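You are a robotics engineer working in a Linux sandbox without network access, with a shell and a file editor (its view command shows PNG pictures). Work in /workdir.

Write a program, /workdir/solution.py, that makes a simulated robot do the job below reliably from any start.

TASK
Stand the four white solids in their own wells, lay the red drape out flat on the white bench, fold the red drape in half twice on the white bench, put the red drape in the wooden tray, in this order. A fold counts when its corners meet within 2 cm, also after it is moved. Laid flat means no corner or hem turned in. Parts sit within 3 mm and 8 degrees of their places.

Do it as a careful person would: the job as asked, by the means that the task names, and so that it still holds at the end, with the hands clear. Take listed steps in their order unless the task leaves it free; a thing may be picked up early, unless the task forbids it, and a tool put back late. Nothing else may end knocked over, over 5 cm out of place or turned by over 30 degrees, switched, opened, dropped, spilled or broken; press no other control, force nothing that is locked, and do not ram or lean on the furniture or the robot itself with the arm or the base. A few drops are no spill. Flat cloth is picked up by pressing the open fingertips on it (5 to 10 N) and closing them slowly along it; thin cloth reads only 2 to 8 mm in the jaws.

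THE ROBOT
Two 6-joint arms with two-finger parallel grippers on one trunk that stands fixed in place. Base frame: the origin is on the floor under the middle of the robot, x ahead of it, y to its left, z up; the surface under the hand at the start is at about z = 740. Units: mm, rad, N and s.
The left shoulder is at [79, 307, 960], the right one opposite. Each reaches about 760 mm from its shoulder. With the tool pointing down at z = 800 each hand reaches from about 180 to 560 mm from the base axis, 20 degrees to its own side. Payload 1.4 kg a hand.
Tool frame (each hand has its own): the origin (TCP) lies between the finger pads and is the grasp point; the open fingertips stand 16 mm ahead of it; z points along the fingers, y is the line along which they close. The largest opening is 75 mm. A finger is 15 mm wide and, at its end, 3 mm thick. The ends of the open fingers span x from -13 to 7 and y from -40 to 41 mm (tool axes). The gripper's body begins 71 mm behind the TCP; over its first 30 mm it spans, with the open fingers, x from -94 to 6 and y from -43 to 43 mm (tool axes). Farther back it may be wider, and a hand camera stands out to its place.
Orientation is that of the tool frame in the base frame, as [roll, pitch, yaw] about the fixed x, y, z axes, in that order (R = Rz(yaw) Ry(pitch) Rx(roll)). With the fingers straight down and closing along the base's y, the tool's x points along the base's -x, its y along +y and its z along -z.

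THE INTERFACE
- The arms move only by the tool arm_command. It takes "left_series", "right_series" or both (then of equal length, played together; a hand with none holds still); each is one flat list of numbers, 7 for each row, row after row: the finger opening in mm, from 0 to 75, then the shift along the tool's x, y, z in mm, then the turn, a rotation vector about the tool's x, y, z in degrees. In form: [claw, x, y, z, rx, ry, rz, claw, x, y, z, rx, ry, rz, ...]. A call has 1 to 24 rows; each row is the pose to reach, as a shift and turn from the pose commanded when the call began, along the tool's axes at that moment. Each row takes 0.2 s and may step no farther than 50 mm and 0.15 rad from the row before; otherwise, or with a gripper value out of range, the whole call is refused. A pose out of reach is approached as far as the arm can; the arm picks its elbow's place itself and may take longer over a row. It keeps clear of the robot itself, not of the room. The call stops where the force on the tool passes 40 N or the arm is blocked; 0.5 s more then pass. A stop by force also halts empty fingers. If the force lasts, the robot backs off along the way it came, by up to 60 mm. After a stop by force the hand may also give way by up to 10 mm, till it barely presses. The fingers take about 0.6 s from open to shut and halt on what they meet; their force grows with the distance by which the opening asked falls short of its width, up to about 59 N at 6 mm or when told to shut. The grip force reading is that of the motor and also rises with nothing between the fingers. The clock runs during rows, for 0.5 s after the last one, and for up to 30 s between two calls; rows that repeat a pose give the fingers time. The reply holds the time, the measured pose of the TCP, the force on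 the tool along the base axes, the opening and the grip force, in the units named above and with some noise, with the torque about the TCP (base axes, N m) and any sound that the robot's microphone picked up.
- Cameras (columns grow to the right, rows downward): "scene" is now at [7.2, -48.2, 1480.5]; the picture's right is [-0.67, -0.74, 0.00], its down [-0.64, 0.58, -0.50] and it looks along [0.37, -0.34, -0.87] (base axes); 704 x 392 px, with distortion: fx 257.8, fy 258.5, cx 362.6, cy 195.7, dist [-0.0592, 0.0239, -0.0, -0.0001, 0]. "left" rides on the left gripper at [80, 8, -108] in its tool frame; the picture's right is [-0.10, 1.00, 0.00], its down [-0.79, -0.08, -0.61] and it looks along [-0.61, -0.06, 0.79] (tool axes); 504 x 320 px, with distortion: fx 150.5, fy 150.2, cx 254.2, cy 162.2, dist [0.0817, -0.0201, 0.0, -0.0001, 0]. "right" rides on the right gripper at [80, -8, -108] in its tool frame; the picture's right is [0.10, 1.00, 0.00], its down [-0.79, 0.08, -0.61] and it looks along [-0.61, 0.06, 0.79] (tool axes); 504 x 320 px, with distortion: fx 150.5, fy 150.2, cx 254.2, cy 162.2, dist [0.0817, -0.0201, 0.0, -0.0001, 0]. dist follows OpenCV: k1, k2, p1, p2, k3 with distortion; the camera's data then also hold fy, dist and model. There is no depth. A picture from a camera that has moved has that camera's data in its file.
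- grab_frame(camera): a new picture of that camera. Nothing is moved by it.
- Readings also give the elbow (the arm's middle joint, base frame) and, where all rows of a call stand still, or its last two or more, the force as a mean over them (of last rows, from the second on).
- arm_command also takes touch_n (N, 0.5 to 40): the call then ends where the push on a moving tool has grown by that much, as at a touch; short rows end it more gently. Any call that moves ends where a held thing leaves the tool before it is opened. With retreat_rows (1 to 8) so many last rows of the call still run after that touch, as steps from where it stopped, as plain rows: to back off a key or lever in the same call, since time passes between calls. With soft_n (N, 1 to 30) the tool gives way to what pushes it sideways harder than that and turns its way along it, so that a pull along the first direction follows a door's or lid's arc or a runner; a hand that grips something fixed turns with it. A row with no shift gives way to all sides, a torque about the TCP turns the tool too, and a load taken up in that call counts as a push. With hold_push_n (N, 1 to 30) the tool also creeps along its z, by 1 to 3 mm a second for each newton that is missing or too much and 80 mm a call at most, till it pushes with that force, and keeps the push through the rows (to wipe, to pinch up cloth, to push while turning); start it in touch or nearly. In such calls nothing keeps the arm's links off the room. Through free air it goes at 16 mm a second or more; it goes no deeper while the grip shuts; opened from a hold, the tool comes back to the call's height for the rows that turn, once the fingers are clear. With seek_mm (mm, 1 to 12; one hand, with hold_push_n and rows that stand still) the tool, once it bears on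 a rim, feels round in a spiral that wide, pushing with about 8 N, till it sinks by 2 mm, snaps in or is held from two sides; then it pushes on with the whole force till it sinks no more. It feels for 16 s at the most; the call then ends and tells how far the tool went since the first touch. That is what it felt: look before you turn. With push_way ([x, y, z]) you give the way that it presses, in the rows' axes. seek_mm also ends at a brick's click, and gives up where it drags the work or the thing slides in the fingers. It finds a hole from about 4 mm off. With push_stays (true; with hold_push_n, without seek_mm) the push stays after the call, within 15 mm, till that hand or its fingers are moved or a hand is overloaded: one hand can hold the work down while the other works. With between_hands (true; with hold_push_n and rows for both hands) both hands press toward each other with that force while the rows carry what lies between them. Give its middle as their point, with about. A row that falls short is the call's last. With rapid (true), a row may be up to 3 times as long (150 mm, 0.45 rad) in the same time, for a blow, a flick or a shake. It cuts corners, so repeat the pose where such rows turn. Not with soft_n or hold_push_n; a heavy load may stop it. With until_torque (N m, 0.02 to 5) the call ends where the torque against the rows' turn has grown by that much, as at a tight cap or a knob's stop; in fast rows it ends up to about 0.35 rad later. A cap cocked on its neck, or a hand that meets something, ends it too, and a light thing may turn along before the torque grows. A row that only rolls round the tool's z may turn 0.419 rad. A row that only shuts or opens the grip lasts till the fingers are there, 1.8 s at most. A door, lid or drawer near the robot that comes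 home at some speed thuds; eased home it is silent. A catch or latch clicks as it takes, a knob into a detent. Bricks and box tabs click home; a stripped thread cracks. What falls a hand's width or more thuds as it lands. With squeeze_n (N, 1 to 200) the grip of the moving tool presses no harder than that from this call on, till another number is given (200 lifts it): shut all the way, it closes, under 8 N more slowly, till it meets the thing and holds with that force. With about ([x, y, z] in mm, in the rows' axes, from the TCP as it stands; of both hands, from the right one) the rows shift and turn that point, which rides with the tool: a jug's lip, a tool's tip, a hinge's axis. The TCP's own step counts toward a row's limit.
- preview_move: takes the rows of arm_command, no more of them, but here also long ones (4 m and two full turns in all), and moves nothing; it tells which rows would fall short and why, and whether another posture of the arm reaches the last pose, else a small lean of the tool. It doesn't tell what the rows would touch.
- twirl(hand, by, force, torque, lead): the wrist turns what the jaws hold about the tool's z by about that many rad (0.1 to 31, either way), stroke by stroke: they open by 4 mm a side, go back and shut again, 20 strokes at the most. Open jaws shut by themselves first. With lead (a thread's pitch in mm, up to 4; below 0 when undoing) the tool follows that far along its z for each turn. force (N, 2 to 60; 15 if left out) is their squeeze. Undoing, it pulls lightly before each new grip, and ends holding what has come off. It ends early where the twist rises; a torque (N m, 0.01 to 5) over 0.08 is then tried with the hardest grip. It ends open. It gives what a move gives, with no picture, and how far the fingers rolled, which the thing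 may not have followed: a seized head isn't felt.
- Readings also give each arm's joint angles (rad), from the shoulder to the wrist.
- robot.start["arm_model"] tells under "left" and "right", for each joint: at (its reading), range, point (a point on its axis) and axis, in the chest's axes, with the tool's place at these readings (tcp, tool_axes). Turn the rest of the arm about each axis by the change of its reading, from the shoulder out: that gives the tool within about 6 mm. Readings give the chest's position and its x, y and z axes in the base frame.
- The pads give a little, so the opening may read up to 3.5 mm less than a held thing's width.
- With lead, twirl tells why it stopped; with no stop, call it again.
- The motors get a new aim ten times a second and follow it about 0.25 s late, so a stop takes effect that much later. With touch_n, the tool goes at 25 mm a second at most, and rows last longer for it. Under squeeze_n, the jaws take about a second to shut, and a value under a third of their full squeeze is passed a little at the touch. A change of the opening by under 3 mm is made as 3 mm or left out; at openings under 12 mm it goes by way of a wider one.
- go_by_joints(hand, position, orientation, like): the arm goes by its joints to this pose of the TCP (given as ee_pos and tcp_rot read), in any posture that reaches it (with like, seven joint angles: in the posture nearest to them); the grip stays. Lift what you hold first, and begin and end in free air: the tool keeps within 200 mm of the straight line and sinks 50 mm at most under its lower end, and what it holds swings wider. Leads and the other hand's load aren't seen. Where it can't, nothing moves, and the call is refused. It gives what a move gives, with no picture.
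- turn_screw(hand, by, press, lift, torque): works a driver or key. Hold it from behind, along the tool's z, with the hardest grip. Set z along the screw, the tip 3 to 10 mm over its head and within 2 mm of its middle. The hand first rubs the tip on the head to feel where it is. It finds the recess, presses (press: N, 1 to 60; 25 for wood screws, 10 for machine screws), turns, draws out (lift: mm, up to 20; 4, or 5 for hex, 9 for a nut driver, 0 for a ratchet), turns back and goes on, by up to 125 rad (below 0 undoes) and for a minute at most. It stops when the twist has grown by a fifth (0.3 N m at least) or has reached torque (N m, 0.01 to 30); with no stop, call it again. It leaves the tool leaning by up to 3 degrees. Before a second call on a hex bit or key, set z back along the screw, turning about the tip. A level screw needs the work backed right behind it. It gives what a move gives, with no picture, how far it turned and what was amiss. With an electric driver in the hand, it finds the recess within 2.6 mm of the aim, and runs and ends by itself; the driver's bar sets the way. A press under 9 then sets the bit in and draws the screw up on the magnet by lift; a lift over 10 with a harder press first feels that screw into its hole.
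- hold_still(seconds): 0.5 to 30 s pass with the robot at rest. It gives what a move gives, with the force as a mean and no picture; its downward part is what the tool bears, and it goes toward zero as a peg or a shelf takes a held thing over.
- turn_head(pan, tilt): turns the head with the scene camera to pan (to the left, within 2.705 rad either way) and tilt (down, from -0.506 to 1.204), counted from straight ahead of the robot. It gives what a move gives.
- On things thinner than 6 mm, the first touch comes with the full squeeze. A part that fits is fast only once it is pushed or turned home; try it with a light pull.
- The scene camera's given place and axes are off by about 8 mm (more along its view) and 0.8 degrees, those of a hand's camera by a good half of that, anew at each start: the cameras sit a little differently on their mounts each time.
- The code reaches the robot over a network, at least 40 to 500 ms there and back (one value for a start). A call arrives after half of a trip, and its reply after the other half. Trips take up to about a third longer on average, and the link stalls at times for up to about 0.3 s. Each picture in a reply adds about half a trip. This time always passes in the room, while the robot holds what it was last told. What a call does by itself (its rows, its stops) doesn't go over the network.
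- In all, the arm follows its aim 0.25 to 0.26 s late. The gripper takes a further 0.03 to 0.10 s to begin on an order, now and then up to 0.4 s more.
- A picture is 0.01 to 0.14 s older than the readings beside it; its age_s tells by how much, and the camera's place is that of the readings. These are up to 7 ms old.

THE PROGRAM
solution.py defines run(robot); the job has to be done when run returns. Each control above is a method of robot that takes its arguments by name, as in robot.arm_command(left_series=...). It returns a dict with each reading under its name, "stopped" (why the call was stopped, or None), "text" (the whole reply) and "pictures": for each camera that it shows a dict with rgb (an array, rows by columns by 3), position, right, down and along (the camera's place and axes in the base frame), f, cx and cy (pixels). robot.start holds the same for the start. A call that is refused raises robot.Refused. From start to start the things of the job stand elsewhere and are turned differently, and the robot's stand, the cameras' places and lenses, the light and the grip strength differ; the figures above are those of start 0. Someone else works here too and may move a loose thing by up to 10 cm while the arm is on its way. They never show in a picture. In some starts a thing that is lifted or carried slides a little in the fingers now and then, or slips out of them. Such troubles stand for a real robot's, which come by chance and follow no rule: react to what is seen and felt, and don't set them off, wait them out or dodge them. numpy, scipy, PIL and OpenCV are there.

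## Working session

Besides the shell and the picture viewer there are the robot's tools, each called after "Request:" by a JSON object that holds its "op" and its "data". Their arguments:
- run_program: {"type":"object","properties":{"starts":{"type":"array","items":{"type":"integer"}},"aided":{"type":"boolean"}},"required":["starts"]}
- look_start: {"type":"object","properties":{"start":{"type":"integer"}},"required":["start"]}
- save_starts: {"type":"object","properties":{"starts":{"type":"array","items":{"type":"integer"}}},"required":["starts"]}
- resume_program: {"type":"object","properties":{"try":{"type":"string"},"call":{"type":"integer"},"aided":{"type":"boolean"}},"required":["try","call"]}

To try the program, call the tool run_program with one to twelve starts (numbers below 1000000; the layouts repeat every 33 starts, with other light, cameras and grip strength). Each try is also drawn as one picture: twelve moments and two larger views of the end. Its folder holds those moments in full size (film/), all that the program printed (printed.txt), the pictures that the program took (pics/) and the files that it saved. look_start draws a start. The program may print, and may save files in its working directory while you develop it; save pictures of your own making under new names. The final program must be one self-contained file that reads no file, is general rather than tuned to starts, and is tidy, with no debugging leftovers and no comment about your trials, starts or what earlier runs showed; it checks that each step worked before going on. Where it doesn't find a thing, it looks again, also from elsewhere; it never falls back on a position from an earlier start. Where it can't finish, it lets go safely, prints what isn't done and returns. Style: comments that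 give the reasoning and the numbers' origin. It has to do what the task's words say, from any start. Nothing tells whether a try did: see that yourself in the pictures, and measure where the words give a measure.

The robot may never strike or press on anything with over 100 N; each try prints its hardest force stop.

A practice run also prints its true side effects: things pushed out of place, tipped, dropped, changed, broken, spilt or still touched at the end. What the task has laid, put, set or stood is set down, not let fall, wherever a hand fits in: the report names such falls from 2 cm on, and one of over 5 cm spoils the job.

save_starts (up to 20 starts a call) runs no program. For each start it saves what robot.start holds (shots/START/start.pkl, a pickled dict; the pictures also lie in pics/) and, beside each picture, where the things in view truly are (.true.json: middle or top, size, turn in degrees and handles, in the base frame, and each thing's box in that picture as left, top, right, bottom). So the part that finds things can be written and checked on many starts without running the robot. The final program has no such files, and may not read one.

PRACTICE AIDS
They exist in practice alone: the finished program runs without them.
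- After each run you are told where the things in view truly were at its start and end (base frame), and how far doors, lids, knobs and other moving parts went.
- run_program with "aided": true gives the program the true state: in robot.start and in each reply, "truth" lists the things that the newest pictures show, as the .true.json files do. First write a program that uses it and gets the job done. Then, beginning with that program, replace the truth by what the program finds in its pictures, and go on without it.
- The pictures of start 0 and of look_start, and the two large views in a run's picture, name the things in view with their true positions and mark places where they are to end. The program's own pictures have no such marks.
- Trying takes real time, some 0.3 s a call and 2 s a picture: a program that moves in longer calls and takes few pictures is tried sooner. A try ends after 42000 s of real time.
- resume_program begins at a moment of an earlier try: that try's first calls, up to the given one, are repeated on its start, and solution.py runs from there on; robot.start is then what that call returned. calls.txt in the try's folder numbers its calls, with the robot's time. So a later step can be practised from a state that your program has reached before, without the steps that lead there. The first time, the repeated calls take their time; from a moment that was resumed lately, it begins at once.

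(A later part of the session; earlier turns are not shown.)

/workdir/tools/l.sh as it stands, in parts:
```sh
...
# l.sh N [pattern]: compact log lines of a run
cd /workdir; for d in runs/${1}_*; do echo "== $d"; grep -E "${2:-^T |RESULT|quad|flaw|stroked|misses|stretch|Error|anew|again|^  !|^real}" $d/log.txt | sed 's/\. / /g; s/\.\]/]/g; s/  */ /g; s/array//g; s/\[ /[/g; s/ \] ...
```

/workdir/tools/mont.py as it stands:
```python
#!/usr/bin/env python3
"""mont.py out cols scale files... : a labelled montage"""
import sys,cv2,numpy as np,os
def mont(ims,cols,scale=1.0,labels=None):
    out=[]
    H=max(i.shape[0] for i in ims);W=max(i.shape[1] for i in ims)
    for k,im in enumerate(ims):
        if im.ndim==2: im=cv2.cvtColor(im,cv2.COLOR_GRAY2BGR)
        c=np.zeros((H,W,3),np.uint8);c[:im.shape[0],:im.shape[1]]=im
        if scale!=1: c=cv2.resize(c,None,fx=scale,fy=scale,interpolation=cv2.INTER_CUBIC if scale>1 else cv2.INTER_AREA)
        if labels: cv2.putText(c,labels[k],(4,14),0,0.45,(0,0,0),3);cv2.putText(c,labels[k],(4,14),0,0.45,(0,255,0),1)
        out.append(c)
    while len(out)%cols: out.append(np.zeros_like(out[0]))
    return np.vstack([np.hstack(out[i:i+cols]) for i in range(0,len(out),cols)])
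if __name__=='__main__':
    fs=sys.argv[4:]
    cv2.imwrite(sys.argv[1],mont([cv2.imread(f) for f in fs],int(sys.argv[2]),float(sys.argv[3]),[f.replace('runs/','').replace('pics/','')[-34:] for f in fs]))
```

```bash
cd /workdir; for s in 3 5 7 14 19 2 10; do echo "== $s"; sed '/^RESULT flat/,$d' runs/151_start$s/log.txt | grep -B1 -A1 -E 'flaw' | grep -E "flaw|RESULT" | sed 's/\. / /g; s/\.\]/]/g; s/  */ /g; s/\[ /[/g; s/ \]/]/g; s/RESULT/R/' | paste - - | cut -c1-100; sed '/^RESULT flat/,$d' runs/151_start$s/log.txt | grep -E "^T (hang|set|opened)|area 0.9|pulled" | sed 's/\. / /g; s/\.\]/]/g; s/  */ /g; s/\[ /[/g; s/ \]/]/g' | cut -c1-130; done
```

```text
== 3
 flaw 1.43 [529.3 537.8]	R spread 539 z [9 1 1 1] top 20.0 open 0.95 call 103 real 893
 flaw 1.45 [537.9 544]	R spread 547 z [10 1 1 1] top 10.0 open 0.97 call 132 real 1241
 flaw 1.24 [542.9 546.8]	R spread 549 z [6 1 3 9] top 11.0 open 0.97 call 163 real 1619
 flaw 2.16 [533.5 547.2]	R spread 540 z [1 1 8 1] top 24.0 open 0.91 call 214 real 2204
T hang x 288,280,305,274 y 137,189,-179,-126 z 295,6,1,299 top 345 tip 269,143,333 w1.7 tip 266,-143,325 w2.0 
T set x 30,345,368,12 y 174,207,-173,-166 z 14,1,1,1 top 25 tip 32,136,0 w1.6 tip 34,-140,-2 w2.0 
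T opened x -31,301,323,-60 y 195,216,-167,-190 z 21,1,1,1 top 26 tip -21,146,4 w57.2 tip -22,-154,2 w57.6 
 quad [432.8 130.4] len [373.5 384.3 377.7 373.8] blunt [0.4 5.5 -0.9 -1.1] waves [3.5 4.7 11.7 2.7] area 0.936
T hang x 311,312,287,289 y 119,180,-182,-125 z 299,30,10,303 top 351 tip 287,140,338 w2.0 tip 288,-141,334 w2.0 
T set x 35,337,356,16 y 171,203,-179,-158 z 1,1,1,1 top 25 tip 39,132,5 w2.0 tip 37,-133,-2 w2.0 
T opened x -56,325,322,-65 y 198,183,-197,-201 z 6,1,1,1 top 10 tip -21,150,4 w57.5 tip -26,-157,1 w57.7 
 quad [441.4 108.8] len [384.4 391.8 380.9 373.2] blunt [2.6 4.8 1.7 1.2] waves [1.8 2.7 9 2] area 0.955
T hang x 327,328,324,299 y 129,186,-167,-113 z 307,7,1,313 top 354 tip 305,143,345 w1.6 tip 307,-140,328 w2.0 
T set x 29,363,367,12 y 180,192,-192,-163 z 11,1,2,1 top 26 tip 30,137,0 w1.6 tip 34,-138,-1 w2.0 
T opened x -76,316,327,-56 y 197,209,-173,-195 z 16,1,3,12 top 16 tip -21,148,4 w57.9 tip -20,-154,2 w57.5 
 quad [437.7 123.9] len [392.5 391.3 381.1 376.3] blunt [3.4 4.5 1.4 -0.1] waves [2.1 1.2 8.3 1.3] area 0.963
T hang x 201,202,223,215 y 190,123,-137,-187 z 7,325,301,6 top 387 tip 206,144,350 w2.0 tip 208,-146,337 w1.6 
T set x 300,13,19,345 y 184,162,-178,-189 z 1,1,10,1 top 24 tip 30,139,0 w1.8 tip 34,-142,-2 w1.6 
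T opened x 268,-56,-68,312 y 170,191,-203,-204 z 1,15,15,1 top 24 tip -22,153,4 w57.5 tip -28,-163,1 w57.2 
 quad [431.8 100.3] len [362.6 393.6 384.5 387.7] blunt [4.5 3 5.1 12.9] waves [2 2 4.5 18.6] area 0.908
== 5
 flaw 2.32 [546.1 534.2]	R spread 532 z [2 1 4 1] top 20.0 open 0.95 call 207 real 1889
T hang x 202,236,229,193 y 133,189,-168,-128 z 297,9,1,302 top 351 tip 206,145,337 w1.6 tip 203,-147,331 w1.9 
T set x 18,324,360,12 y 173,215,-166,-167 z 9,1,2,1 top 23 tip 33,140,0 w1.6 tip 35,-141,0 w1.9 
T opened x -69,262,309,-58 y 197,247,-131,-202 z 1,1,2,1 top 13 tip -27,157,3 w57.7 tip -22,-159,3 w57.4 
 quad [439.2 101.4] len [343.3 385.8 384.1 378] blunt [3.6 8.7 2 4.1] waves [3.5 6.1 10.2 2.6] area 0.907
T hang x 212,212,201,186 y 133,163,-140,-123 z 311,33,6,311 top 359 tip 206,143,339 w1.9 tip 204,-141,335 w2.2 
T set x 25,316,349,10 y 161,153,-159,-162 z 1,1,4,1 top 25 tip 31,135,0 w1.9 tip 35,-138,0 w2.2 
T opened x -60,288,320,-67 y 198,180,-155,-200 z 3,1,4,1 top 22 tip -29,154,2 w57.4 tip -23,-159,2 w57.4 
 quad [445.2 81.1] len [330.1 392.6 389.3 349.9] blunt [6.2 1.2 7.2 2.2] waves [16.6 5.2 9 20.1] area 0.906
T hang x 307,301,305,299 y 142,192,-171,-127 z 306,22,3,315 top 353 tip 286,142,342 w1.9 tip 286,-143,335 w1.9 
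T set x 28,291,357,10 y 173,168,-170,-145 z 12,1,4,1 top 26 tip 34,138,0 w1.6 tip 33,-139,0 w1.9 
T opened x -70,244,321,-64 y 190,171,-172,-182 z 10,1,4,0 top 23 tip -28,156,2 w57.7 tip -25,-159,3 w58.0 
 quad [448.2 78] len [363.7 391.4 386.4 386.4] blunt [23.2 6.8 15.7 5.4] waves [9.8 1.3 6.7 6.4] area 0.935
== 7
 flaw 3.05 [525.5 555.8]	R spread 549 z [2 12 1 1] top 14.0 open 0.96 call 174 real 1395
 flaw 1.18 [562.9 541.6]	R spread 555 z [1 1 8 14] top 14.0 open 0.99 call 258 real 2319
T hang x 286,248,221,237 y -186,160,111,-94 z 44,35,332,313 top 370 tip 223,146,344 w1.7 tip 229,-140,345 w2.0 
T set x 330,324,23,40 y -198,179,130,-123 z 2,12,1,0 top 30 tip 39,139,6 w1.7 tip 32,-139,3 w1.7 
T opened x 288,306,-70,-33 y -217,159,190,-163 z 2,12,1,1 top 26 tip -24,165,5 w57.5 tip -25,-157,6 w57.8 
 quad [398 -242.8] len [392.1 402 349.2 386.9] blunt [11.4 5.3 5.2 1.5] waves [2.1 27.4 5.5 3.6] area 0.968
T hang x 244,198,230,246 y -131,132,171,-157 z 291,329,17,5 top 372 tip 223,145,343 w1.7 tip 229,-139,338 w1.7 
T set x 19,27,340,365 y -169,136,213,-170 z 15,0,7,14 top 30 tip 42,133,7 w1.7 tip 31,-138,4 w1.4 
T opened x -41,-48,322,320 y -204,166,194,-187 z 19,1,8,14 top 19 tip -18,155,5 w57.1 tip -21,-153,6 w58.1 
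 quad [400.3 -232.8] len [404.8 383.8 396.8 393.6] blunt [4.6 32 7.9 -0.6] waves [2.6 60 4.2 6.6] area 0.943
T hang x 218,215,254,269 y -125,127,205,-149 z 304,308,18,20 top 362 tip 217,133,342 w2.0 tip 229,-128,344 w1.7 
T set x 26,21,356,360 y -157,154,225,-159 z 12,1,8,14 top 31 tip 34,128,0 w2.0 tip 30,-124,3 w1.7 
T opened x -52,-55,317,324 y -184,198,220,-164 z 17,1,8,14 top 17 tip -27,153,2 w57.5 tip -24,-143,6 w57.5 
 quad [408.8 -213.8] len [382.8 391.4 394 394.2] blunt [5 8.5 2.6 -1.1] waves [3.8 4.6 1.3 6.4] area 0.994
== 14
 flaw 1.14 [545 543.5]	R spread 549 z [1 1 1 1] top 13.0 open 0.96 call 120 real 907
 flaw 1.36 [552.6 529.2]	R spread 550 z [6 3 1 1] top 16.0 open 0.95 call 228 real 2062
T hang x 217,203,213,202 y 122,169,-173,-122 z 323,13,10,312 top 358 tip 206,141,343 w1.7 tip 202,-143,339 w2.0 
T set x 48,357,347,10 y 149,190,-188,-161 z 0,1,1,1 top 26 tip 32,137,1 w1.7 tip 32,-139,-1 w1.8 
T opened x -27,327,321,-69 y 186,186,-190,-202 z 0,1,1,1 top 10 tip -23,153,4 w57.1 tip -28,-160,1 w57.5 
 quad [432.3 55.2] len [382.3 394.6 384.9 377.9] blunt [0.4 10.1 4.2 10] waves [4.1 1.7 5.8 4.1] area 0.960
T hang x 218,266,262,322 y 94,-102,-180,137 z 351,293,16,13 top 362 tip 263,129,339 w2.0 tip 267,-133,343 w1.6 
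T set x -15,-3,348,308 y 95,-156,-144,244 z 18,20,3,2 top 33 tip 28,122,4 w2.0 tip 32,-122,1 w1.6 
T opened x -32,-83,305,290 y 85,-187,-175,213 z 2,10,3,1 top 30 tip -7,139,4 w56.9 tip -24,-142,4 w57.9 
T hang x 204,195,214,239 y 123,-131,-208,180 z 306,312,8,1 top 358 tip 208,145,339 w1.6 tip 205,-145,339 w2.0 
T set x 17,9,299,367 y 173,-161,-190,191 z 8,3,1,1 top 25 tip 30,139,1 w1.6 tip 34,-139,-1 w2.0 
T opened x -67,-65,286,292 y 196,-195,-171,221 z 12,12,1,1 top 24 tip -27,153,4 w57.3 tip -25,-157,2 w57.6 
 quad [414 70] len [376.7 383.4 374.6 395.5] blunt [3.6 -2.8 3.3 6] waves [2.5 2.9 2.5 8.7] area 0.949
== 19
 flaw 1.65 [553.4 542]	R spread 541 z [1 1 6 13] top 13.0 open 0.96 call 179 real 1692
 flaw 0.62 [550.2 550.6]	R spread 550 z [4 1 11 1] top 11.0 open 0.99 call 229 real 2291
T hang x 331,340,289,292 y 180,-8,-130,-102 z 315,85,288,114 top 344 tip 308,196,335 w1.8 tip 306,-193,330 w2.3 
T set x 11,270,-1,151 y 213,-35,-107,-106 z 1,1,4,2 top 36 tip 32,191,3 w1.8 tip 35,-189,6 w2.3 
T opened x -47,221,-92,96 y 219,-37,-129,-108 z 5,1,1,2 top 33 tip -20,205,6 w57.7 tip -22,-214,2 w57.2 
T hang x 298,309,298,301 y 212,-161,-124,132 z 11,9,335,311 top 355 tip 308,153,337 w1.8 tip 308,-150,339 w1.8 
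T set x 352,364,8,2 y 217,-170,-150,159 z 1,1,12,3 top 28 tip 29,144,3 w1.8 tip 36,-146,0 w1.8 
T opened x 310,294,-66,-69 y 173,-209,-178,190 z 1,1,15,18 top 18 tip -31,158,6 w57.5 tip -22,-167,3 w57.7 
 quad [423.3 104.3] len [388.7 389 382.1 389.5] blunt [8.4 2.7 16.5 8.1] waves [1.8 2.1 2.8 2.6] area 0.952
T hang x 313,314,327,309 y 141,-127,-164,198 z 283,294,4,23 top 340 tip 307,142,338 w1.6 tip 306,-140,325 w2.1 
T set x 15,13,365,337 y 131,-169,-177,208 z 30,1,12,1 top 30 tip 27,138,5 w1.6 tip 35,-142,-2 w1.8 
T opened x -81,-64,324,299 y 183,-210,-178,206 z 7,12,11,1 top 14 tip -34,157,6 w58.0 tip -26,-166,1 w58.0 
 quad [431.4 122.4] len [387.3 390.8 388.7 389.9] blunt [6.2 4.7 2.3 3.8] waves [3.1 1.4 1.9 5.4] area 0.979
 pulled 19 [-0.4 -2.6 -0.2] [-0.1 0.5 -1.6]
 pulled 15 [-2.6 -2.3 0.8] [0.5 2.6 -1.2]
== 2
 flaw 0.77 [554.5 544.4]	R spread 550 z [1 1 1 4] top 8.0 open 0.98 call 117 real 915
T hang x 284,344,313,285 y 126,199,-148,-106 z 318,12,1,301 top 351 tip 288,151,339 w1.6 tip 287,-150,327 w1.6 
T set x 7,355,374,-1 y 157,211,-169,-160 z 1,1,1,2 top 22 tip 31,145,0 w1.6 tip 36,-144,5 w1.6 
T opened x -59,319,324,-70 y 195,187,-196,-204 z 0,1,1,4 top 13 tip -20,162,3 w57.6 tip -20,-165,6 w57.6 
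 quad [442.5 202.9] len [387 393.7 390.2 383.4] blunt [4.9 0.7 7.3 3.9] waves [3.1 2 6.9 3.1] area 0.974
 pulled 26 [1.2 1.2 -1.9] [3.5 2.8 5.2]
== 10
 flaw 3.22 [539.9 515.3]	R spread 532 z [1 1 12 17] top 22.0 open 0.91 call 113 real 975
 flaw 0.98 [544.3 548.6]	R spread 548 z [12 2 1 1] top 13.0 open 0.98 call 167 real 1583
T hang x 326,354,338,317 y 125,188,-167,-130 z 320,17,7,290 top 350 tip 309,145,342 w1.6 tip 306,-144,336 w1.6 
T set x 17,352,360,0 y 147,199,-180,-161 z 0,1,12,12 top 17 tip 28,141,0 w1.6 tip 35,-141,0 w1.6 
T opened x -49,313,314,-59 y 167,188,-189,-177 z 0,1,12,28 top 28 tip -25,156,3 w57.8 tip -21,-159,2 w58.0 
T hang x 324,315,307,366 y 188,106,-111,-173 z 3,290,319,3 top 352 tip 308,142,335 w1.6 tip 306,-139,333 w1.6 
T set x 355,-17,14,365 y 189,166,-150,-193 z 12,5,1,1 top 37 tip 29,135,-1 w1.6 tip 35,-135,4 w1.6 
T opened x 298,-90,-60,328 y 217,195,-200,-164 z 12,2,1,1 top 13 tip -27,153,2 w57.2 tip -22,-158,4 w57.8 
 quad [421.8 158.9] len [385.7 390.3 380.3 389.3] blunt [2.1 7.2 -0.5 6.1] waves [3.2 1.9 3.9 8] area 0.973
 pulled 21 [-1 -2.4 -0.9] [1.4 1.4 1.9]
 pulled 21 [-7 -1.5 -1.4] [-0.1 3.4 -0.8]
```

```bash
cd /workdir; ls runs/151_*/*close.jpg; python3 tools/mont.py v/a.png 2 0.8 $(ls runs/151_start{2,19}/*close.jpg); python3 tools/mont.py v/b.png 3 0.55 $(ls runs/151_start2/*{under,clasped,lifted,drawn}.jpg runs/151_start19/*{under,clasped,lifted,drawn}.jpg runs/151_start10/*shut.jpg | sort)
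```

```text
runs/151_start10/dbg_289_close.jpg
runs/151_start19/dbg_352_close.jpg
runs/151_start19/dbg_427_close.jpg
runs/151_start2/dbg_230_close.jpg
runs/151_start2/dbg_305_close.jpg
```

View /workdir/v/a.png

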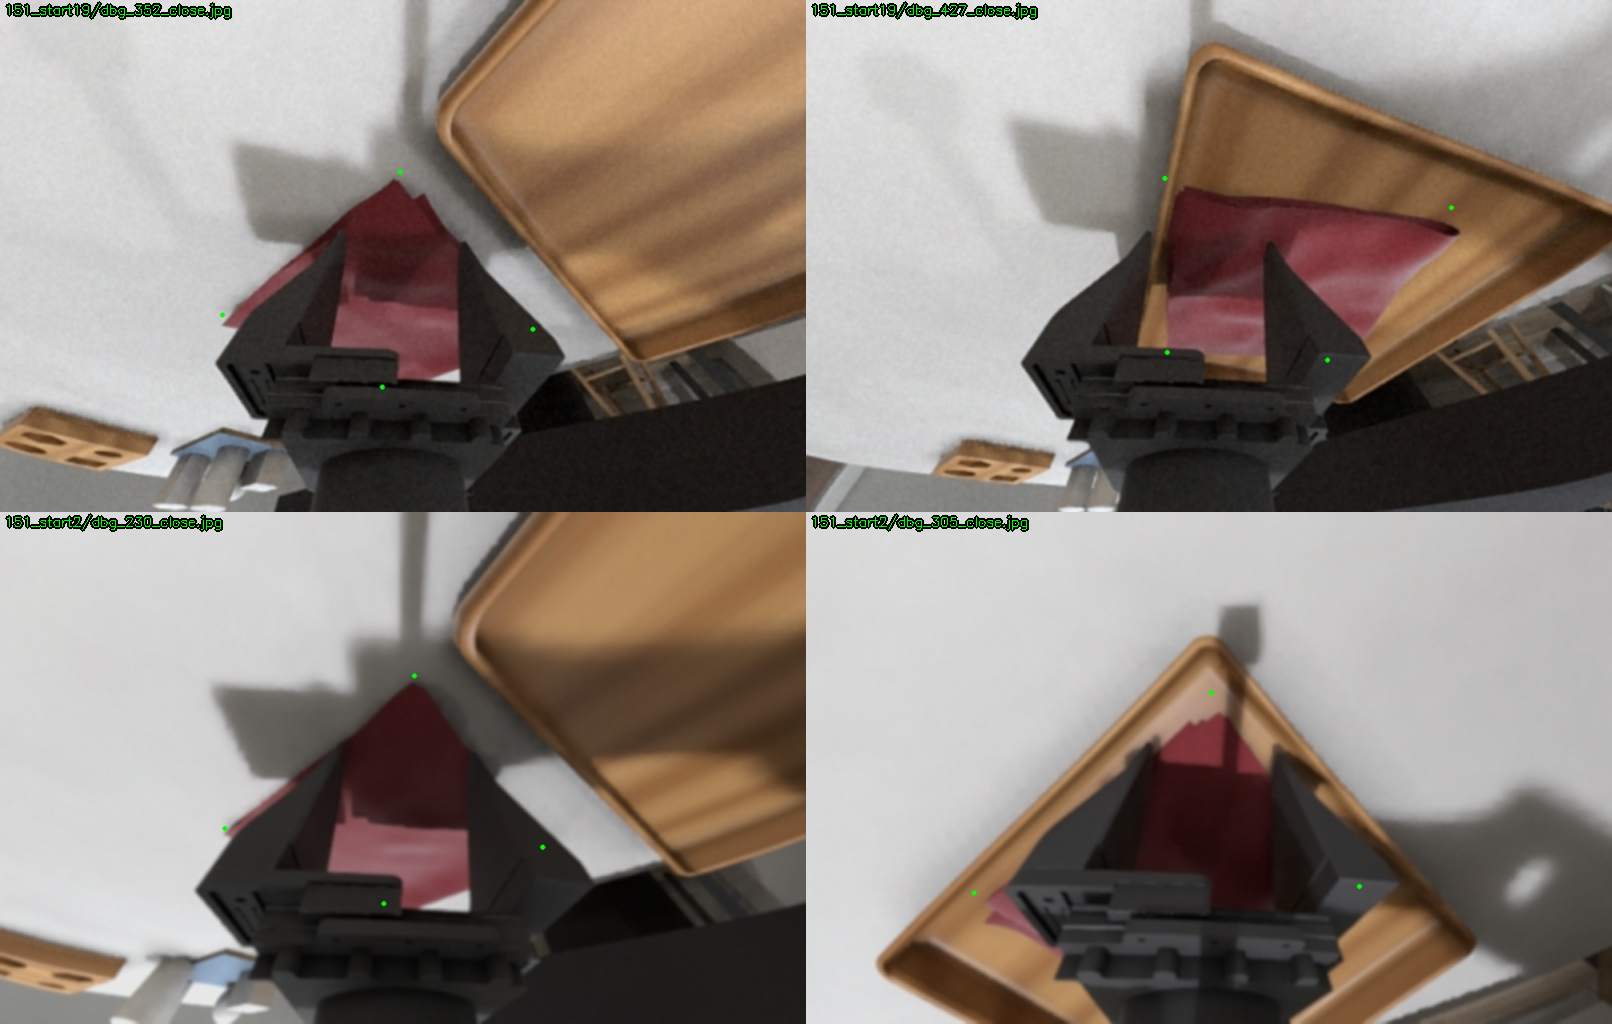

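View /workdir/v/b.png

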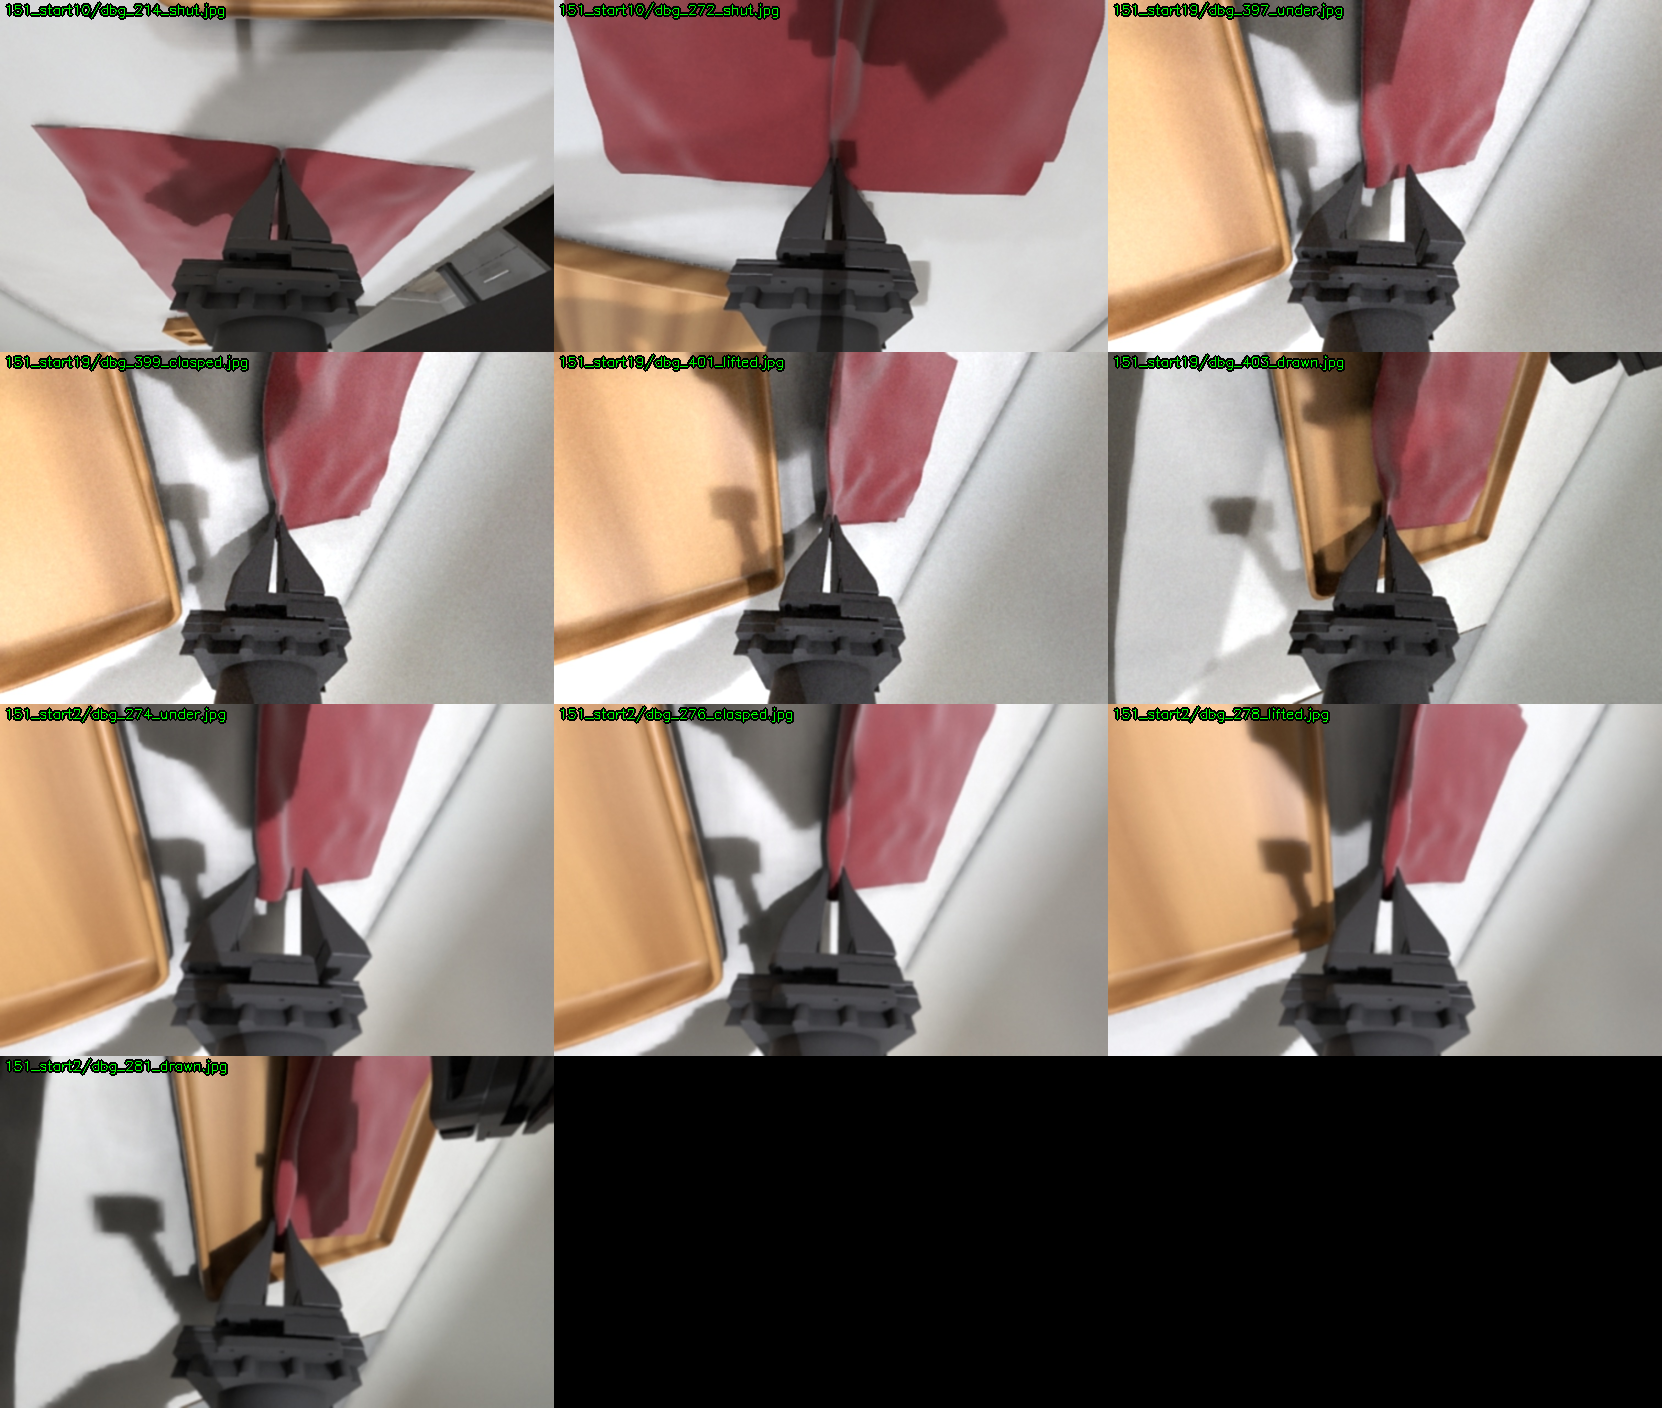

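```bash
cd /workdir; for s in 1 3 5 6 7 9 11 14 16; do echo "== $s $(grep -m1 ^site runs/151_start$s/log.txt | cut -c1-40)"; grep -E "run up|^T hang" runs/151_start$s/log.txt | sed 's/   run up //; s/ room /:/; s/^T hang.*tip \([0-9-]*\),.*/=> \1|/' | tr '\n' ' ' | tr '|' '\n' ; done; sed -n 1,124p src/10_kin.py | grep -n "def leeways" -A32
```

```text
== 1 site [460. 150.] -5 0.04 1 [array([0., 0
310:57 290:77 270:86 250:86 => 244
 310:57 => 307
 310:57 => 306
 == 3 site [440. 110.] 0 0.00 1 [array([0., 0.
310:86 290:86 270:86 => 266
 310:86 290:86 => 288
 310:86 => 307
 310:86 290:86 270:86 250:86 230:86 => 208
 == 5 site [470.  70.] -5 0.66 1 [array([0., 0
310:34 290:54 270:59 250:59 230:59 => 203
 310:34 290:54 270:59 250:59 230:59 => 204
 310:34 290:54 => 286
 == 6 site [470.  90.] -5 0.46 1 [array([0., 0
310:37 290:57 270:58 => 267
 310:37 290:57 270:58 => 266
 310:37 290:57 => 289
 == 7 site [ 420. -230.] 0 6.63 1 [array([132.
310:-66 290:-46 270:-26 250:-6 230:14 => 229
 310:-66 290:-46 270:-26 250:-6 230:14 => 229
 310:-66 290:-46 270:-26 250:-6 230:14 => 229
 == 9 site [440.  90.] 0 0.66 1 [array([0., 0.
310:58 290:58 270:58 250:58 230:58 => 207
 310:58 290:58 270:58 => 265
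 310:58 290:58 => 287
 == 11 site [450. 190.] -5 0.03 1 [array([0., 0
310:53 290:73 => 284
 310:53 290:73 => 285
 == 14 site [440.  60.] 0 0.56 1 [array([0., 0.
310:59 290:59 270:59 250:59 230:59 => 202
 310:59 290:59 270:59 => 267
 310:59 290:59 270:59 250:59 230:59 => 205
 == 16 site [ 420. -280.] 0 3.98 1 [array([24.,
310:-24 290:-10 270:4 250:18 => 249
 310:-24 290:-10 270:4 250:18 => 249
 310:-24 290:-10 270:4 250:18 => 249
 
```

```bash
cd /workdir; cat src/20_motion.py
```

```text
# -------------------------------------------------------------------- motion

# The joints are springs (N m per rad) with dry friction: each comes to rest
# short of its aim by DEAD_BAND, half the width of its hysteresis loop.
STIFFNESS = np.array([80.0, 80.0, 80.0, 10.0, 10.0, 10.0])
DEAD_BAND = np.radians([0.3, 1.45, 1.0, 0.8, 0.65, 0.55])
# Behind the motor, each link trails by the play of its gear.
GEAR_PLAY = np.radians([0.14, 0.08, 0.04, 0.04, 0.07, 0.08])
JITTER = np.radians(0.15)  # the scatter of where a joint comes to rest
ROW_MM, ROW_RAD, CALL_ROWS = 48.0, 0.145, 24  # just inside arm_command's limits
ARMS_APART = 25.0  # each arm may trail its command by some 10 mm
DETOURS = sorted(itertools.product(range(0, 121, 20), range(-60, 121, 20)), key=lambda d: np.hypot(*d))
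LIFT = 95.0  # how far a hand comes straight down and goes straight up
CLEAR_Z = BENCH_Z + 115  # a hand above this passes over everything on the bench


def spread_over(knots, count, way=None):
    """So many even steps through knots that lie so far along a way; the first knot is left out."""
    way = np.arange(len(knots)) if way is None else way
    return np.array([np.interp(np.linspace(0, way[-1], count + 1)[1:], way, k) for k in np.transpose(knots)]).T


class Arm:
    """One arm: what it was told, what it reads, and how its readings err."""

    def __init__(self, hand, reading):
        self.hand, self.shoulder = hand, SHOULDER[hand]
        self.ahead = inverse(hand, self.shoulder + [300, 0, -100], tool_turn(0))
        self.set_error(np.zeros(12))
        self.wall = level(0), 1000.0  # the way to the wall behind the bench and its distance, once they are known
        self.update(reading)
        self.told, self.claw = self.read, OPEN  # the pose that the next rows count from
        self.forget_aim()

    def forget_aim(self):
        self.drag = np.zeros(6)  # the way that each joint last moved, -1 to 1
        self.aim = self.q        # the true joint angles that are aimed at
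        self.push = np.zeros(3)  # the force that the tool is asked to exert
        self.trim = np.zeros(6)  # what settling has added to the command

    def set_error(self, error):
        """Six joint offsets, then a shift and a turn of the whole arm.

        The shift is counted at a tool ahead of the shoulder, where it is least.
        """
        self.error, self.offset, self.turn = error, error[:6], turn_matrix(error[9:])
        read, true = (forward(self.hand, self.ahead + d)[0] for d in (0, self.offset))
        self.shift = read + error[6:9] - self.turn @ true

    def tool(self, q):
        """The true pose of the tool at true joint angles."""
        p, R = forward(self.hand, q)
        return self.turn @ p + self.shift, self.turn @ R

    def joints(self, p, R):
        return inverse(self.hand, (p - self.shift) @ self.turn, self.turn.T @ R)

    def update(self, reading):
        turn = Rotation.from_euler("xyz", reading[self.hand + "_tcp_rot"]).as_matrix()
        self.read = (np.array(reading[self.hand + "_ee_pos"], float), turn)
        self.width = float(reading[self.hand + "_width"])
        self.force = np.array(reading[self.hand + "_contact_force"], float)

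    @property
    def q(self):
        return inverse(self.hand, *self.read) + self.offset - GEAR_PLAY * self.drag

    @property
    def pose(self):
        return self.tool(self.q)

    @property
    def goal(self):
        return self.tool(self.aim)

    def leeways(self, p, R):
        """About the radians left to the joint stops, to singular elbow, wrist and shoulder, to robot, wall and bench."""
        q = self.joints(p, R)
        short = norm(self.tool(q)[0] - p) if q[2] <= ELBOW_STRAIGHT else 0.0
        centres, radii = p + OPEN_HAND[:, :3] @ R.T, OPEN_HAND[:, 3]
        # Within 0.35 rad of a straight elbow, its friction alone reads as 40 N and stops the arm.
        return np.append(np.minimum(q - self.offset - Q_LOW, Q_HIGH + self.offset - q),
                         [0.5 * (q[2] - ELBOW_STRAIGHT - 0.35) - short / 100, 1.25 - abs(q[4] - np.pi / 2),
                          (norm((p - R @ HAND - self.shoulder)[:2]) - 45) / 300,
                          (body_gap(self.hand, q - self.offset) - 10) / 150,
                          (self.wall[1] - centres @ self.wall[0] - radii).min() / 200,
                          (centres[:, 2] - radii - BENCH_Z)[BEHIND_FINGERS].min() / 70])

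    def leeway(self, p, R):
        return self.leeways(p, R).min()

    def line(self, p, R=None, step=30.0, rows=1, start=None):
        """Joint rows that take the tool along a straight line."""
        p0, R0 = start or self.goal
        turn = turn_vector(R0.T @ (R0 if R is None else R))
        n = int(np.ceil(max(rows, norm(p - p0) / step, norm(turn) * 280 / step)))
        return [self.joints(p0 + t * (p - p0), R0 @ turn_matrix(t * turn))
                for t in np.arange(1, n + 1) / n]

    def swing(self, p, R, floor=CLEAR_Z, step=40.0):
        """Joint rows to a pose: by the joints, but over floor and round the robot itself."""
        def cleared(q):
            place, turn = self.tool(q)
            lowest = (place[2] + OPEN_HAND[:, :3] @ turn[2] - OPEN_HAND[:, 3]).min()
            place = place + max(0.0, floor - lowest) * UP
            out = level(heading(place - self.shoulder))
            for rise, away in DETOURS:
                if self.leeway(place + rise * UP + away * out, turn) > enough:
                    return self.joints(place + rise * UP + away * out, turn)
            return q

        enough = min(0.08, self.leeway(p, R), self.leeway(*self.goal)) - 0.01
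        end = self.joints(p, R)
        knots = np.array([self.aim, *map(cleared, np.linspace(self.aim, end, 25)), end])
        poses = [self.tool(q) for q in knots]
        way = np.cumsum([0] + [max(norm(b[0] - a[0]), 300 * norm(turn_vector(a[1].T @ b[1])), 1e-3)
                               for a, b in zip(poses, poses[1:])])
        self.trim = np.zeros(6)
        return spread_over(knots, int(np.ceil(way[-1] / step)), way)

    def order(self, q, push):
        """The pose to command so that the joints come to q and the tool exerts push."""
        self.drag = np.clip(self.drag + (q - self.aim) / 0.002, -1, 1)
        self.aim, self.push = q, push
        points, _, p, _ = chain(self.hand, q)
        band = DEAD_BAND.copy()
        # The shoulder's friction grows with its load, so with the wrist's reach.
        band[1] *= 0.55 + 0.45 * norm((points[3] - points[1])[:2]) / 380
        spring = jacobian(self.hand, q)[:3].T @ push / 1000 / STIFFNESS
        told = q - self.offset + self.drag * (band + GEAR_PLAY) + spring + self.trim
        told[2] = max(told[2], ELBOW_STRAIGHT + 0.1)
        return forward(self.hand, np.clip(told, Q_LOW + 0.04, Q_HIGH - 0.04))

    def make_up(self):
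        """Add to the command what each joint still lacks, where that is more than its jitter."""
        lack = self.aim - self.q
        matters = abs(lack) > JITTER + GEAR_PLAY
        # A joint that has gone too far must cross its dead band again, and then tends to jump.
        back = matters & (lack * self.drag < 0)
        self.trim += matters * lack - back * np.sign(lack) * 2 * JITTER
        self.drag = np.where(matters, np.sign(lack), self.drag)


def in_short_rows(tracks):
    """The same tracks, with rows put in wherever a step is longer than arm_command takes."""
    rows = {arm: [arm.told] for arm in tracks}
    for poses in zip(*tracks.values()):
        steps = [(p - old[-1][0], turn_vector(old[-1][1].T @ R), claw)
                 for (p, R, claw), old in zip(poses, rows.values())]
        parts = int(max(max(norm(shift) / ROW_MM, norm(turn) / ROW_RAD) for shift, turn, _ in steps)) + 1
        for (shift, turn, claw), old in zip(steps, rows.values()):
            p, R = old[-1][:2]
            old += [(p + t * shift, R @ turn_matrix(t * turn), claw) for t in np.arange(1, parts + 1) / parts]
    return {arm: old[1:] for arm, old in rows.items()}


class Rig:
    """The robot with its two arms."""

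    def __init__(self, robot):
        self.robot = robot
        self.left, self.right = self.arms = [Arm(hand, robot.start) for hand in SIDE]
        self.reply = robot.start

    def note(self, reply):
        self.reply = reply
        for arm in self.arms:
            arm.update(reply)

    def wait(self, seconds):
        self.note(self.robot.hold_still(seconds=seconds))

    def play(self, paths, claw=None, push=(0, 0, 0), rest=2):
        """Run joint rows ({arm: rows}) while the opening and the push ramp to new values, for all or by arm.

        The wrists need two rows of rest to catch up.
        """
        n = max(len(path) for path in paths.values())
        tracks = {arm: [] for arm in paths}
        for arm, path in paths.items():
            claw0, push0 = arm.claw, arm.push
            claw1, push1 = (value[arm] if isinstance(value, dict) else value for value in (claw, push))
            claw1 = claw0 if claw1 is None else claw1
            for t, q in zip(np.arange(1, n + 1) / n, spread_over([arm.aim, *path], n)):
                pose = arm.order(q, push0 + t * (np.asarray(push1) - push0))
                opening = claw0 + t * (claw1 - claw0)
                # To narrow openings the fingers go by way of a wider one, which would ruck the cloth up.
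                tracks[arm].append((*pose, opening * (opening > 13)))
            tracks[arm] += tracks[arm][-1:] * rest
        self.follow(tracks)

    def follow(self, tracks):
        """Command poses ({arm: [(place, turn, opening)]}), call after call.

        A joint that sticks in its dead band can stop a call as blocked, and a change in a pinched
        fold as a lost load. These are worth going on after, as is a joint that grazes its end.
        """
        stops = 0
        while any(tracks.values()):
            tracks = in_short_rows(tracks)
            done = min(CALL_ROWS, *map(len, tracks.values()))
            series = {}
            for arm, track in tracks.items():
                p0, R0 = arm.told
                series[arm.hand + "_series"] = [
                    float(x) for p, R, claw in track[:done]
                    for x in (np.clip(claw, 0, OPEN), *(R0.T @ (p - p0)), *np.degrees(turn_vector(R0.T @ R)))]
            self.note(self.robot.arm_command(**series))
            short = re.search(".*out of reach.*", self.reply["text"])
            trouble = self.reply["stopped"] or (short and short[0])
            if trouble:
                print("  !", trouble[:150], [a.width for a in tracks])  # dev
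                row = re.search(r"row (\d+)", trouble)
                done, stops = min(done, int(row[1])) if row else done, stops + 1 + ("outside" in trouble)
            for arm, track in tracks.items():
                arm.told, arm.claw = track[done - 1][:2], track[done - 1][2]
                if trouble:
                    self.resync(arm)
            if trouble and (stops > 3 or not re.search("blocked|left the|at its end|this posture", trouble)):
                for arm in tracks:
                    arm.forget_aim()
                raise Stopped(trouble)
            tracks = {arm: track[done - bool(trouble and not short):] for arm, track in tracks.items()}

    def resync(self, arm):
        """Make the commanded pose known again by commanding the present one in the base frame."""
        p, R = arm.told = arm.read
        try:
            self.note(self.robot.go_by_joints(
                hand=arm.hand, position=p.tolist(),
                orientation=Rotation.from_matrix(R).as_euler("xyz").tolist(),
                like=list(self.reply[arm.hand + "_joint angles"])))
        except self.robot.Refused as refusal:
            print("The commanded pose is taken from the reading:", refusal)

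    def move(self, arm, p, R=None, step=30.0, **options):
        self.play({arm: arm.line(p, R, step)}, **options)

    def stay(self, arms, rows, **options):
        """Rows in which only the opening or the push changes."""
        self.play({arm: [arm.aim] * rows for arm in arms}, **options)

    def settle(self, arms, within=2.5, tries=3):
        """Correct the command till the tools read within so many mm of their goals."""
        for _ in range(tries):
            off = [arm for arm in arms if norm(arm.pose[0] - arm.goal[0]) > within]
            if not off:
                return
            for arm in off:
                arm.make_up()
            self.stay(off, 2, rest=0)

    def travel(self, arm, p, R, floor=CLEAR_Z, **options):
        self.travel_all({arm: (p, R)}, floor, **options)

    def travel_all(self, poses, floor=CLEAR_Z, **options):
        """Swing arms to poses ({arm: pose}), bowing outward or one after the other if that keeps them apart."""
        def gaps(rows):
            return np.array([arms_gap(*(dict(zip(rows, row)).get(arm, arm.aim) for arm in self.arms))
                             for row in zip(*rows.values())])

        paths = {arm: [arm.aim, *arm.swing(*pose, floor)] for arm, pose in poses.items()}
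        n, choices = max(map(len, paths.values())) - 1, []
        bow = np.outer(np.minimum(1, 2 * np.sin(np.linspace(0, np.pi, n + 1)[1:])), [-1, 0, 0, 0, 0, 0])
        enough = min(ARMS_APART, *gaps({arm: (path[0], path[-1]) for arm, path in paths.items()})) - 2
        for aside, late in itertools.product((0.0, 0.15, 0.3, 0.5, 0.7), (None, *paths)[:2 * len(paths) - 1]):
            rows = {arm: spread_over(path, n) + aside * bow for arm, path in paths.items()}
            if aside and min(arm.leeway(*arm.tool(q)) for arm in rows for q in rows[arm]) < 0:
                continue
            if late:
                rows = {arm: np.pad(rows[arm], [(n, 0) if arm is late else (0, n), (0, 0)], "edge") for arm in rows}
            choices.append((gaps(rows).min(), rows))
            if choices[-1][0] > enough:
                break
        self.play(max(choices, key=first)[1], **options)

    def let_go(self, arms, claw):
        """Ease the push, open and rise from where the hands truly are."""
        poses = {arm: arm.pose for arm in arms}
        for arm in arms:
            arm.trim = np.zeros(6)
        self.play({arm: arm.line(*pose) for arm, pose in poses.items()}, rest=1)
        self.stay(arms, 3, claw=claw, rest=1)
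        self.play({arm: arm.line(p + np.clip(CLEAR_Z + 45 - p[2], 0, LIFT) * UP, step=12)
                   for arm, (p, _) in poses.items()})

    def back_off(self, arms):
        """After a stop: take the hands a little up and toward their shoulders, as far as they go."""
        for arm in arms:
            arm.forget_aim()
            try:
                back = at_height(arm.shoulder - arm.goal[0], 0)
                self.move(arm, arm.goal[0] + (norm(back) - 300) / 5 * unit(back) + 40 * UP, step=20)
            except Stopped as trouble:
                print(f"The {arm.hand} hand is held up: {trouble}")

    def park(self, arms, tries=4):
        """Swing arms, folded short, to their own sides, out of the scene camera's way."""
        poses = {}
        for arm in arms:
            yaw = -SIDE[arm.hand] * np.radians(118)
            place = arm.shoulder + 210 * level(yaw) + 20 * UP
            if norm(arm.goal[0] - place) > 30:
                poses[arm] = place, tool_turn(yaw)
        try:
            if poses:
                self.travel_all(poses)
        except Stopped:
            if tries == 1:
                raise
            self.back_off(poses)
            self.park(arms, tries - 1)
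```

```bash
cd /workdir; cat tools/cells.py; ls tools; grep -E "agreement|run up|lack" runs/151_start5/log.txt | sed 's/  */ /g' | cut -c1-110 | head -30
```

```text
"""cell_of(layout): a Cell with the true furnishing and the solids seated; draw(cells): plan pictures"""
exec(open('/workdir/tools/lib.py').read())
KNOWN=pickle.load(open('/workdir/tools/known.pkl','rb'))
KNOWN[4]['parts board']=dict(centre=[559,122,747],yaw=45)
for s,y in ((8,240),(13,140),(14,140),(15,140),(28,240)): KNOWN[s]['white bench']=dict(top=[496,y,740],yaw=90)
class R0: pass
class _S: calls=0
SPY=[_S]
def cell_of(s):
    r=R0(); r.start=pickle.load(open(f'/workdir/shots/{s}/start.pkl','rb')); c=Cell(r); T=KNOWN[s]
    f=lambda sh,n: sh.at(at_height(T[n]['centre'],sh.p[2]),rz(np.radians(T[n]['yaw'])))
    c.holder,c.tray,c.board=f(HOLDER,'wooden holder'),f(TRAY,'wooden tray'),f(BOARD,'parts board')
    b=T['white bench']; c.bench=BENCH.at(b['top'],rz(np.radians(b['yaw']-90)))
    for sh in SOLIDS: c.solids[sh.name]=seated_pose(sh,c.holder); c.seated.add(sh.name)
    return c
def plan_picture(c,extra=(),lines=(),k=0.3):
    im=np.full((int(1150*k),int(1700*k),3),255,np.uint8)
    px=lambda P: np.int32(np.c_[(850-np.reshape(P,(-1,3))[:,1])*k,(1000-np.reshape(P,(-1,3))[:,0])*k])
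    box=lambda t,col,w=1: cv2.polylines(im,[px(t.place(t.corners[:t.sides]))],True,col,w,cv2.LINE_AA)
    cv2.fillPoly(im,[px([[-80,-410,0],[150,-410,0],[150,410,0],[-80,410,0]])],(220,220,220))
    for t,col in ((c.bench,(0,0,0)),(c.holder,(0,140,220)),(c.tray,(0,140,220)),(c.board,(220,100,0))): box(t,col)
    for t,col in extra: box(t,col)
    for P in lines: cv2.polylines(im,[px(P)],False,(200,0,200),1,cv2.LINE_AA)
    return im
b.sh
body.py
cells.py
check_draw.py
check_iron.py
check_sites.py
crop.py
dm.py
known.pkl
l.sh
lib.py
log.sh
map_turn.py
mk_sites.py
mont.py
near.py
pl.py
plot.py
r.sh
seq.py
sites.pkl
sub.py
sum.sh
t.sh
tipview.py
top.py
tx.py
txt.py
zoom.py
 agreement 0.93 left [351.8 239.8] [-84. 5.] 0.81 CornerPleat
 agreement 1.00 right [378.3 51.2] [101. 20.] 0.58 Pinch
 lack 0.00 [ -8. -29. 0. 13. -18. -1.]
 lack 0.00 [ -8. -29. 0. 13. -18. -1.]
 lack 0.00 [ -8. -29. 0. 13. -17. -1.]
 lack 0.00 [ -8. -29. 0. 12. -17. -1.]
 lack 0.00 [ -8. -29. 0. 12. -17. -1.]
 lack 0.00 [ -4. -30. 1. 10. -18. -2.]
 lack 0.00 [ -5. -29. 1. 8. -9. -1.]
 agreement 0.99 left [470. 208.1] [37. 0.] 0.43 DiagonalPleat
 agreement 0.99 right [432.4 -58.3] [-53. 0.] 0.41 DiagonalPleat
 run up 310 room 34
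 run up 290 room 54
 run up 270 room 59
 run up 250 room 59
 run up 230 room 59
 lack 0.01 [-10. -34. 16. 1. -29. -4.]
 agreement 1.00 left [326.3 206.9] [42. 0.] 0.42 DiagonalPleat
 agreement 0.99 right [314.4 -52. ] [-48. 0.] 0.40 DiagonalPleat
 run up 310 room 34
 run up 290 room 54
 run up 270 room 59
 run up 250 room 59
 run up 230 room 59
 lack 0.00 [-10. -34. 15. 2. -30. -3.]
 agreement 0.98 left [573.6 244.9] [-113. -30.] 0.65 CornerPleat
 agreement 0.50 right [579.5 -73.7] [78. 45.] 0.61 CornerPleat
 agreement 0.99 left [418.1 199.6] [37. 0.] 0.42 DiagonalPleat
 agreement 0.99 right [383.3 -63.9] [-53. 0.] 0.40 DiagonalPleat
 run up 310 room 34
```

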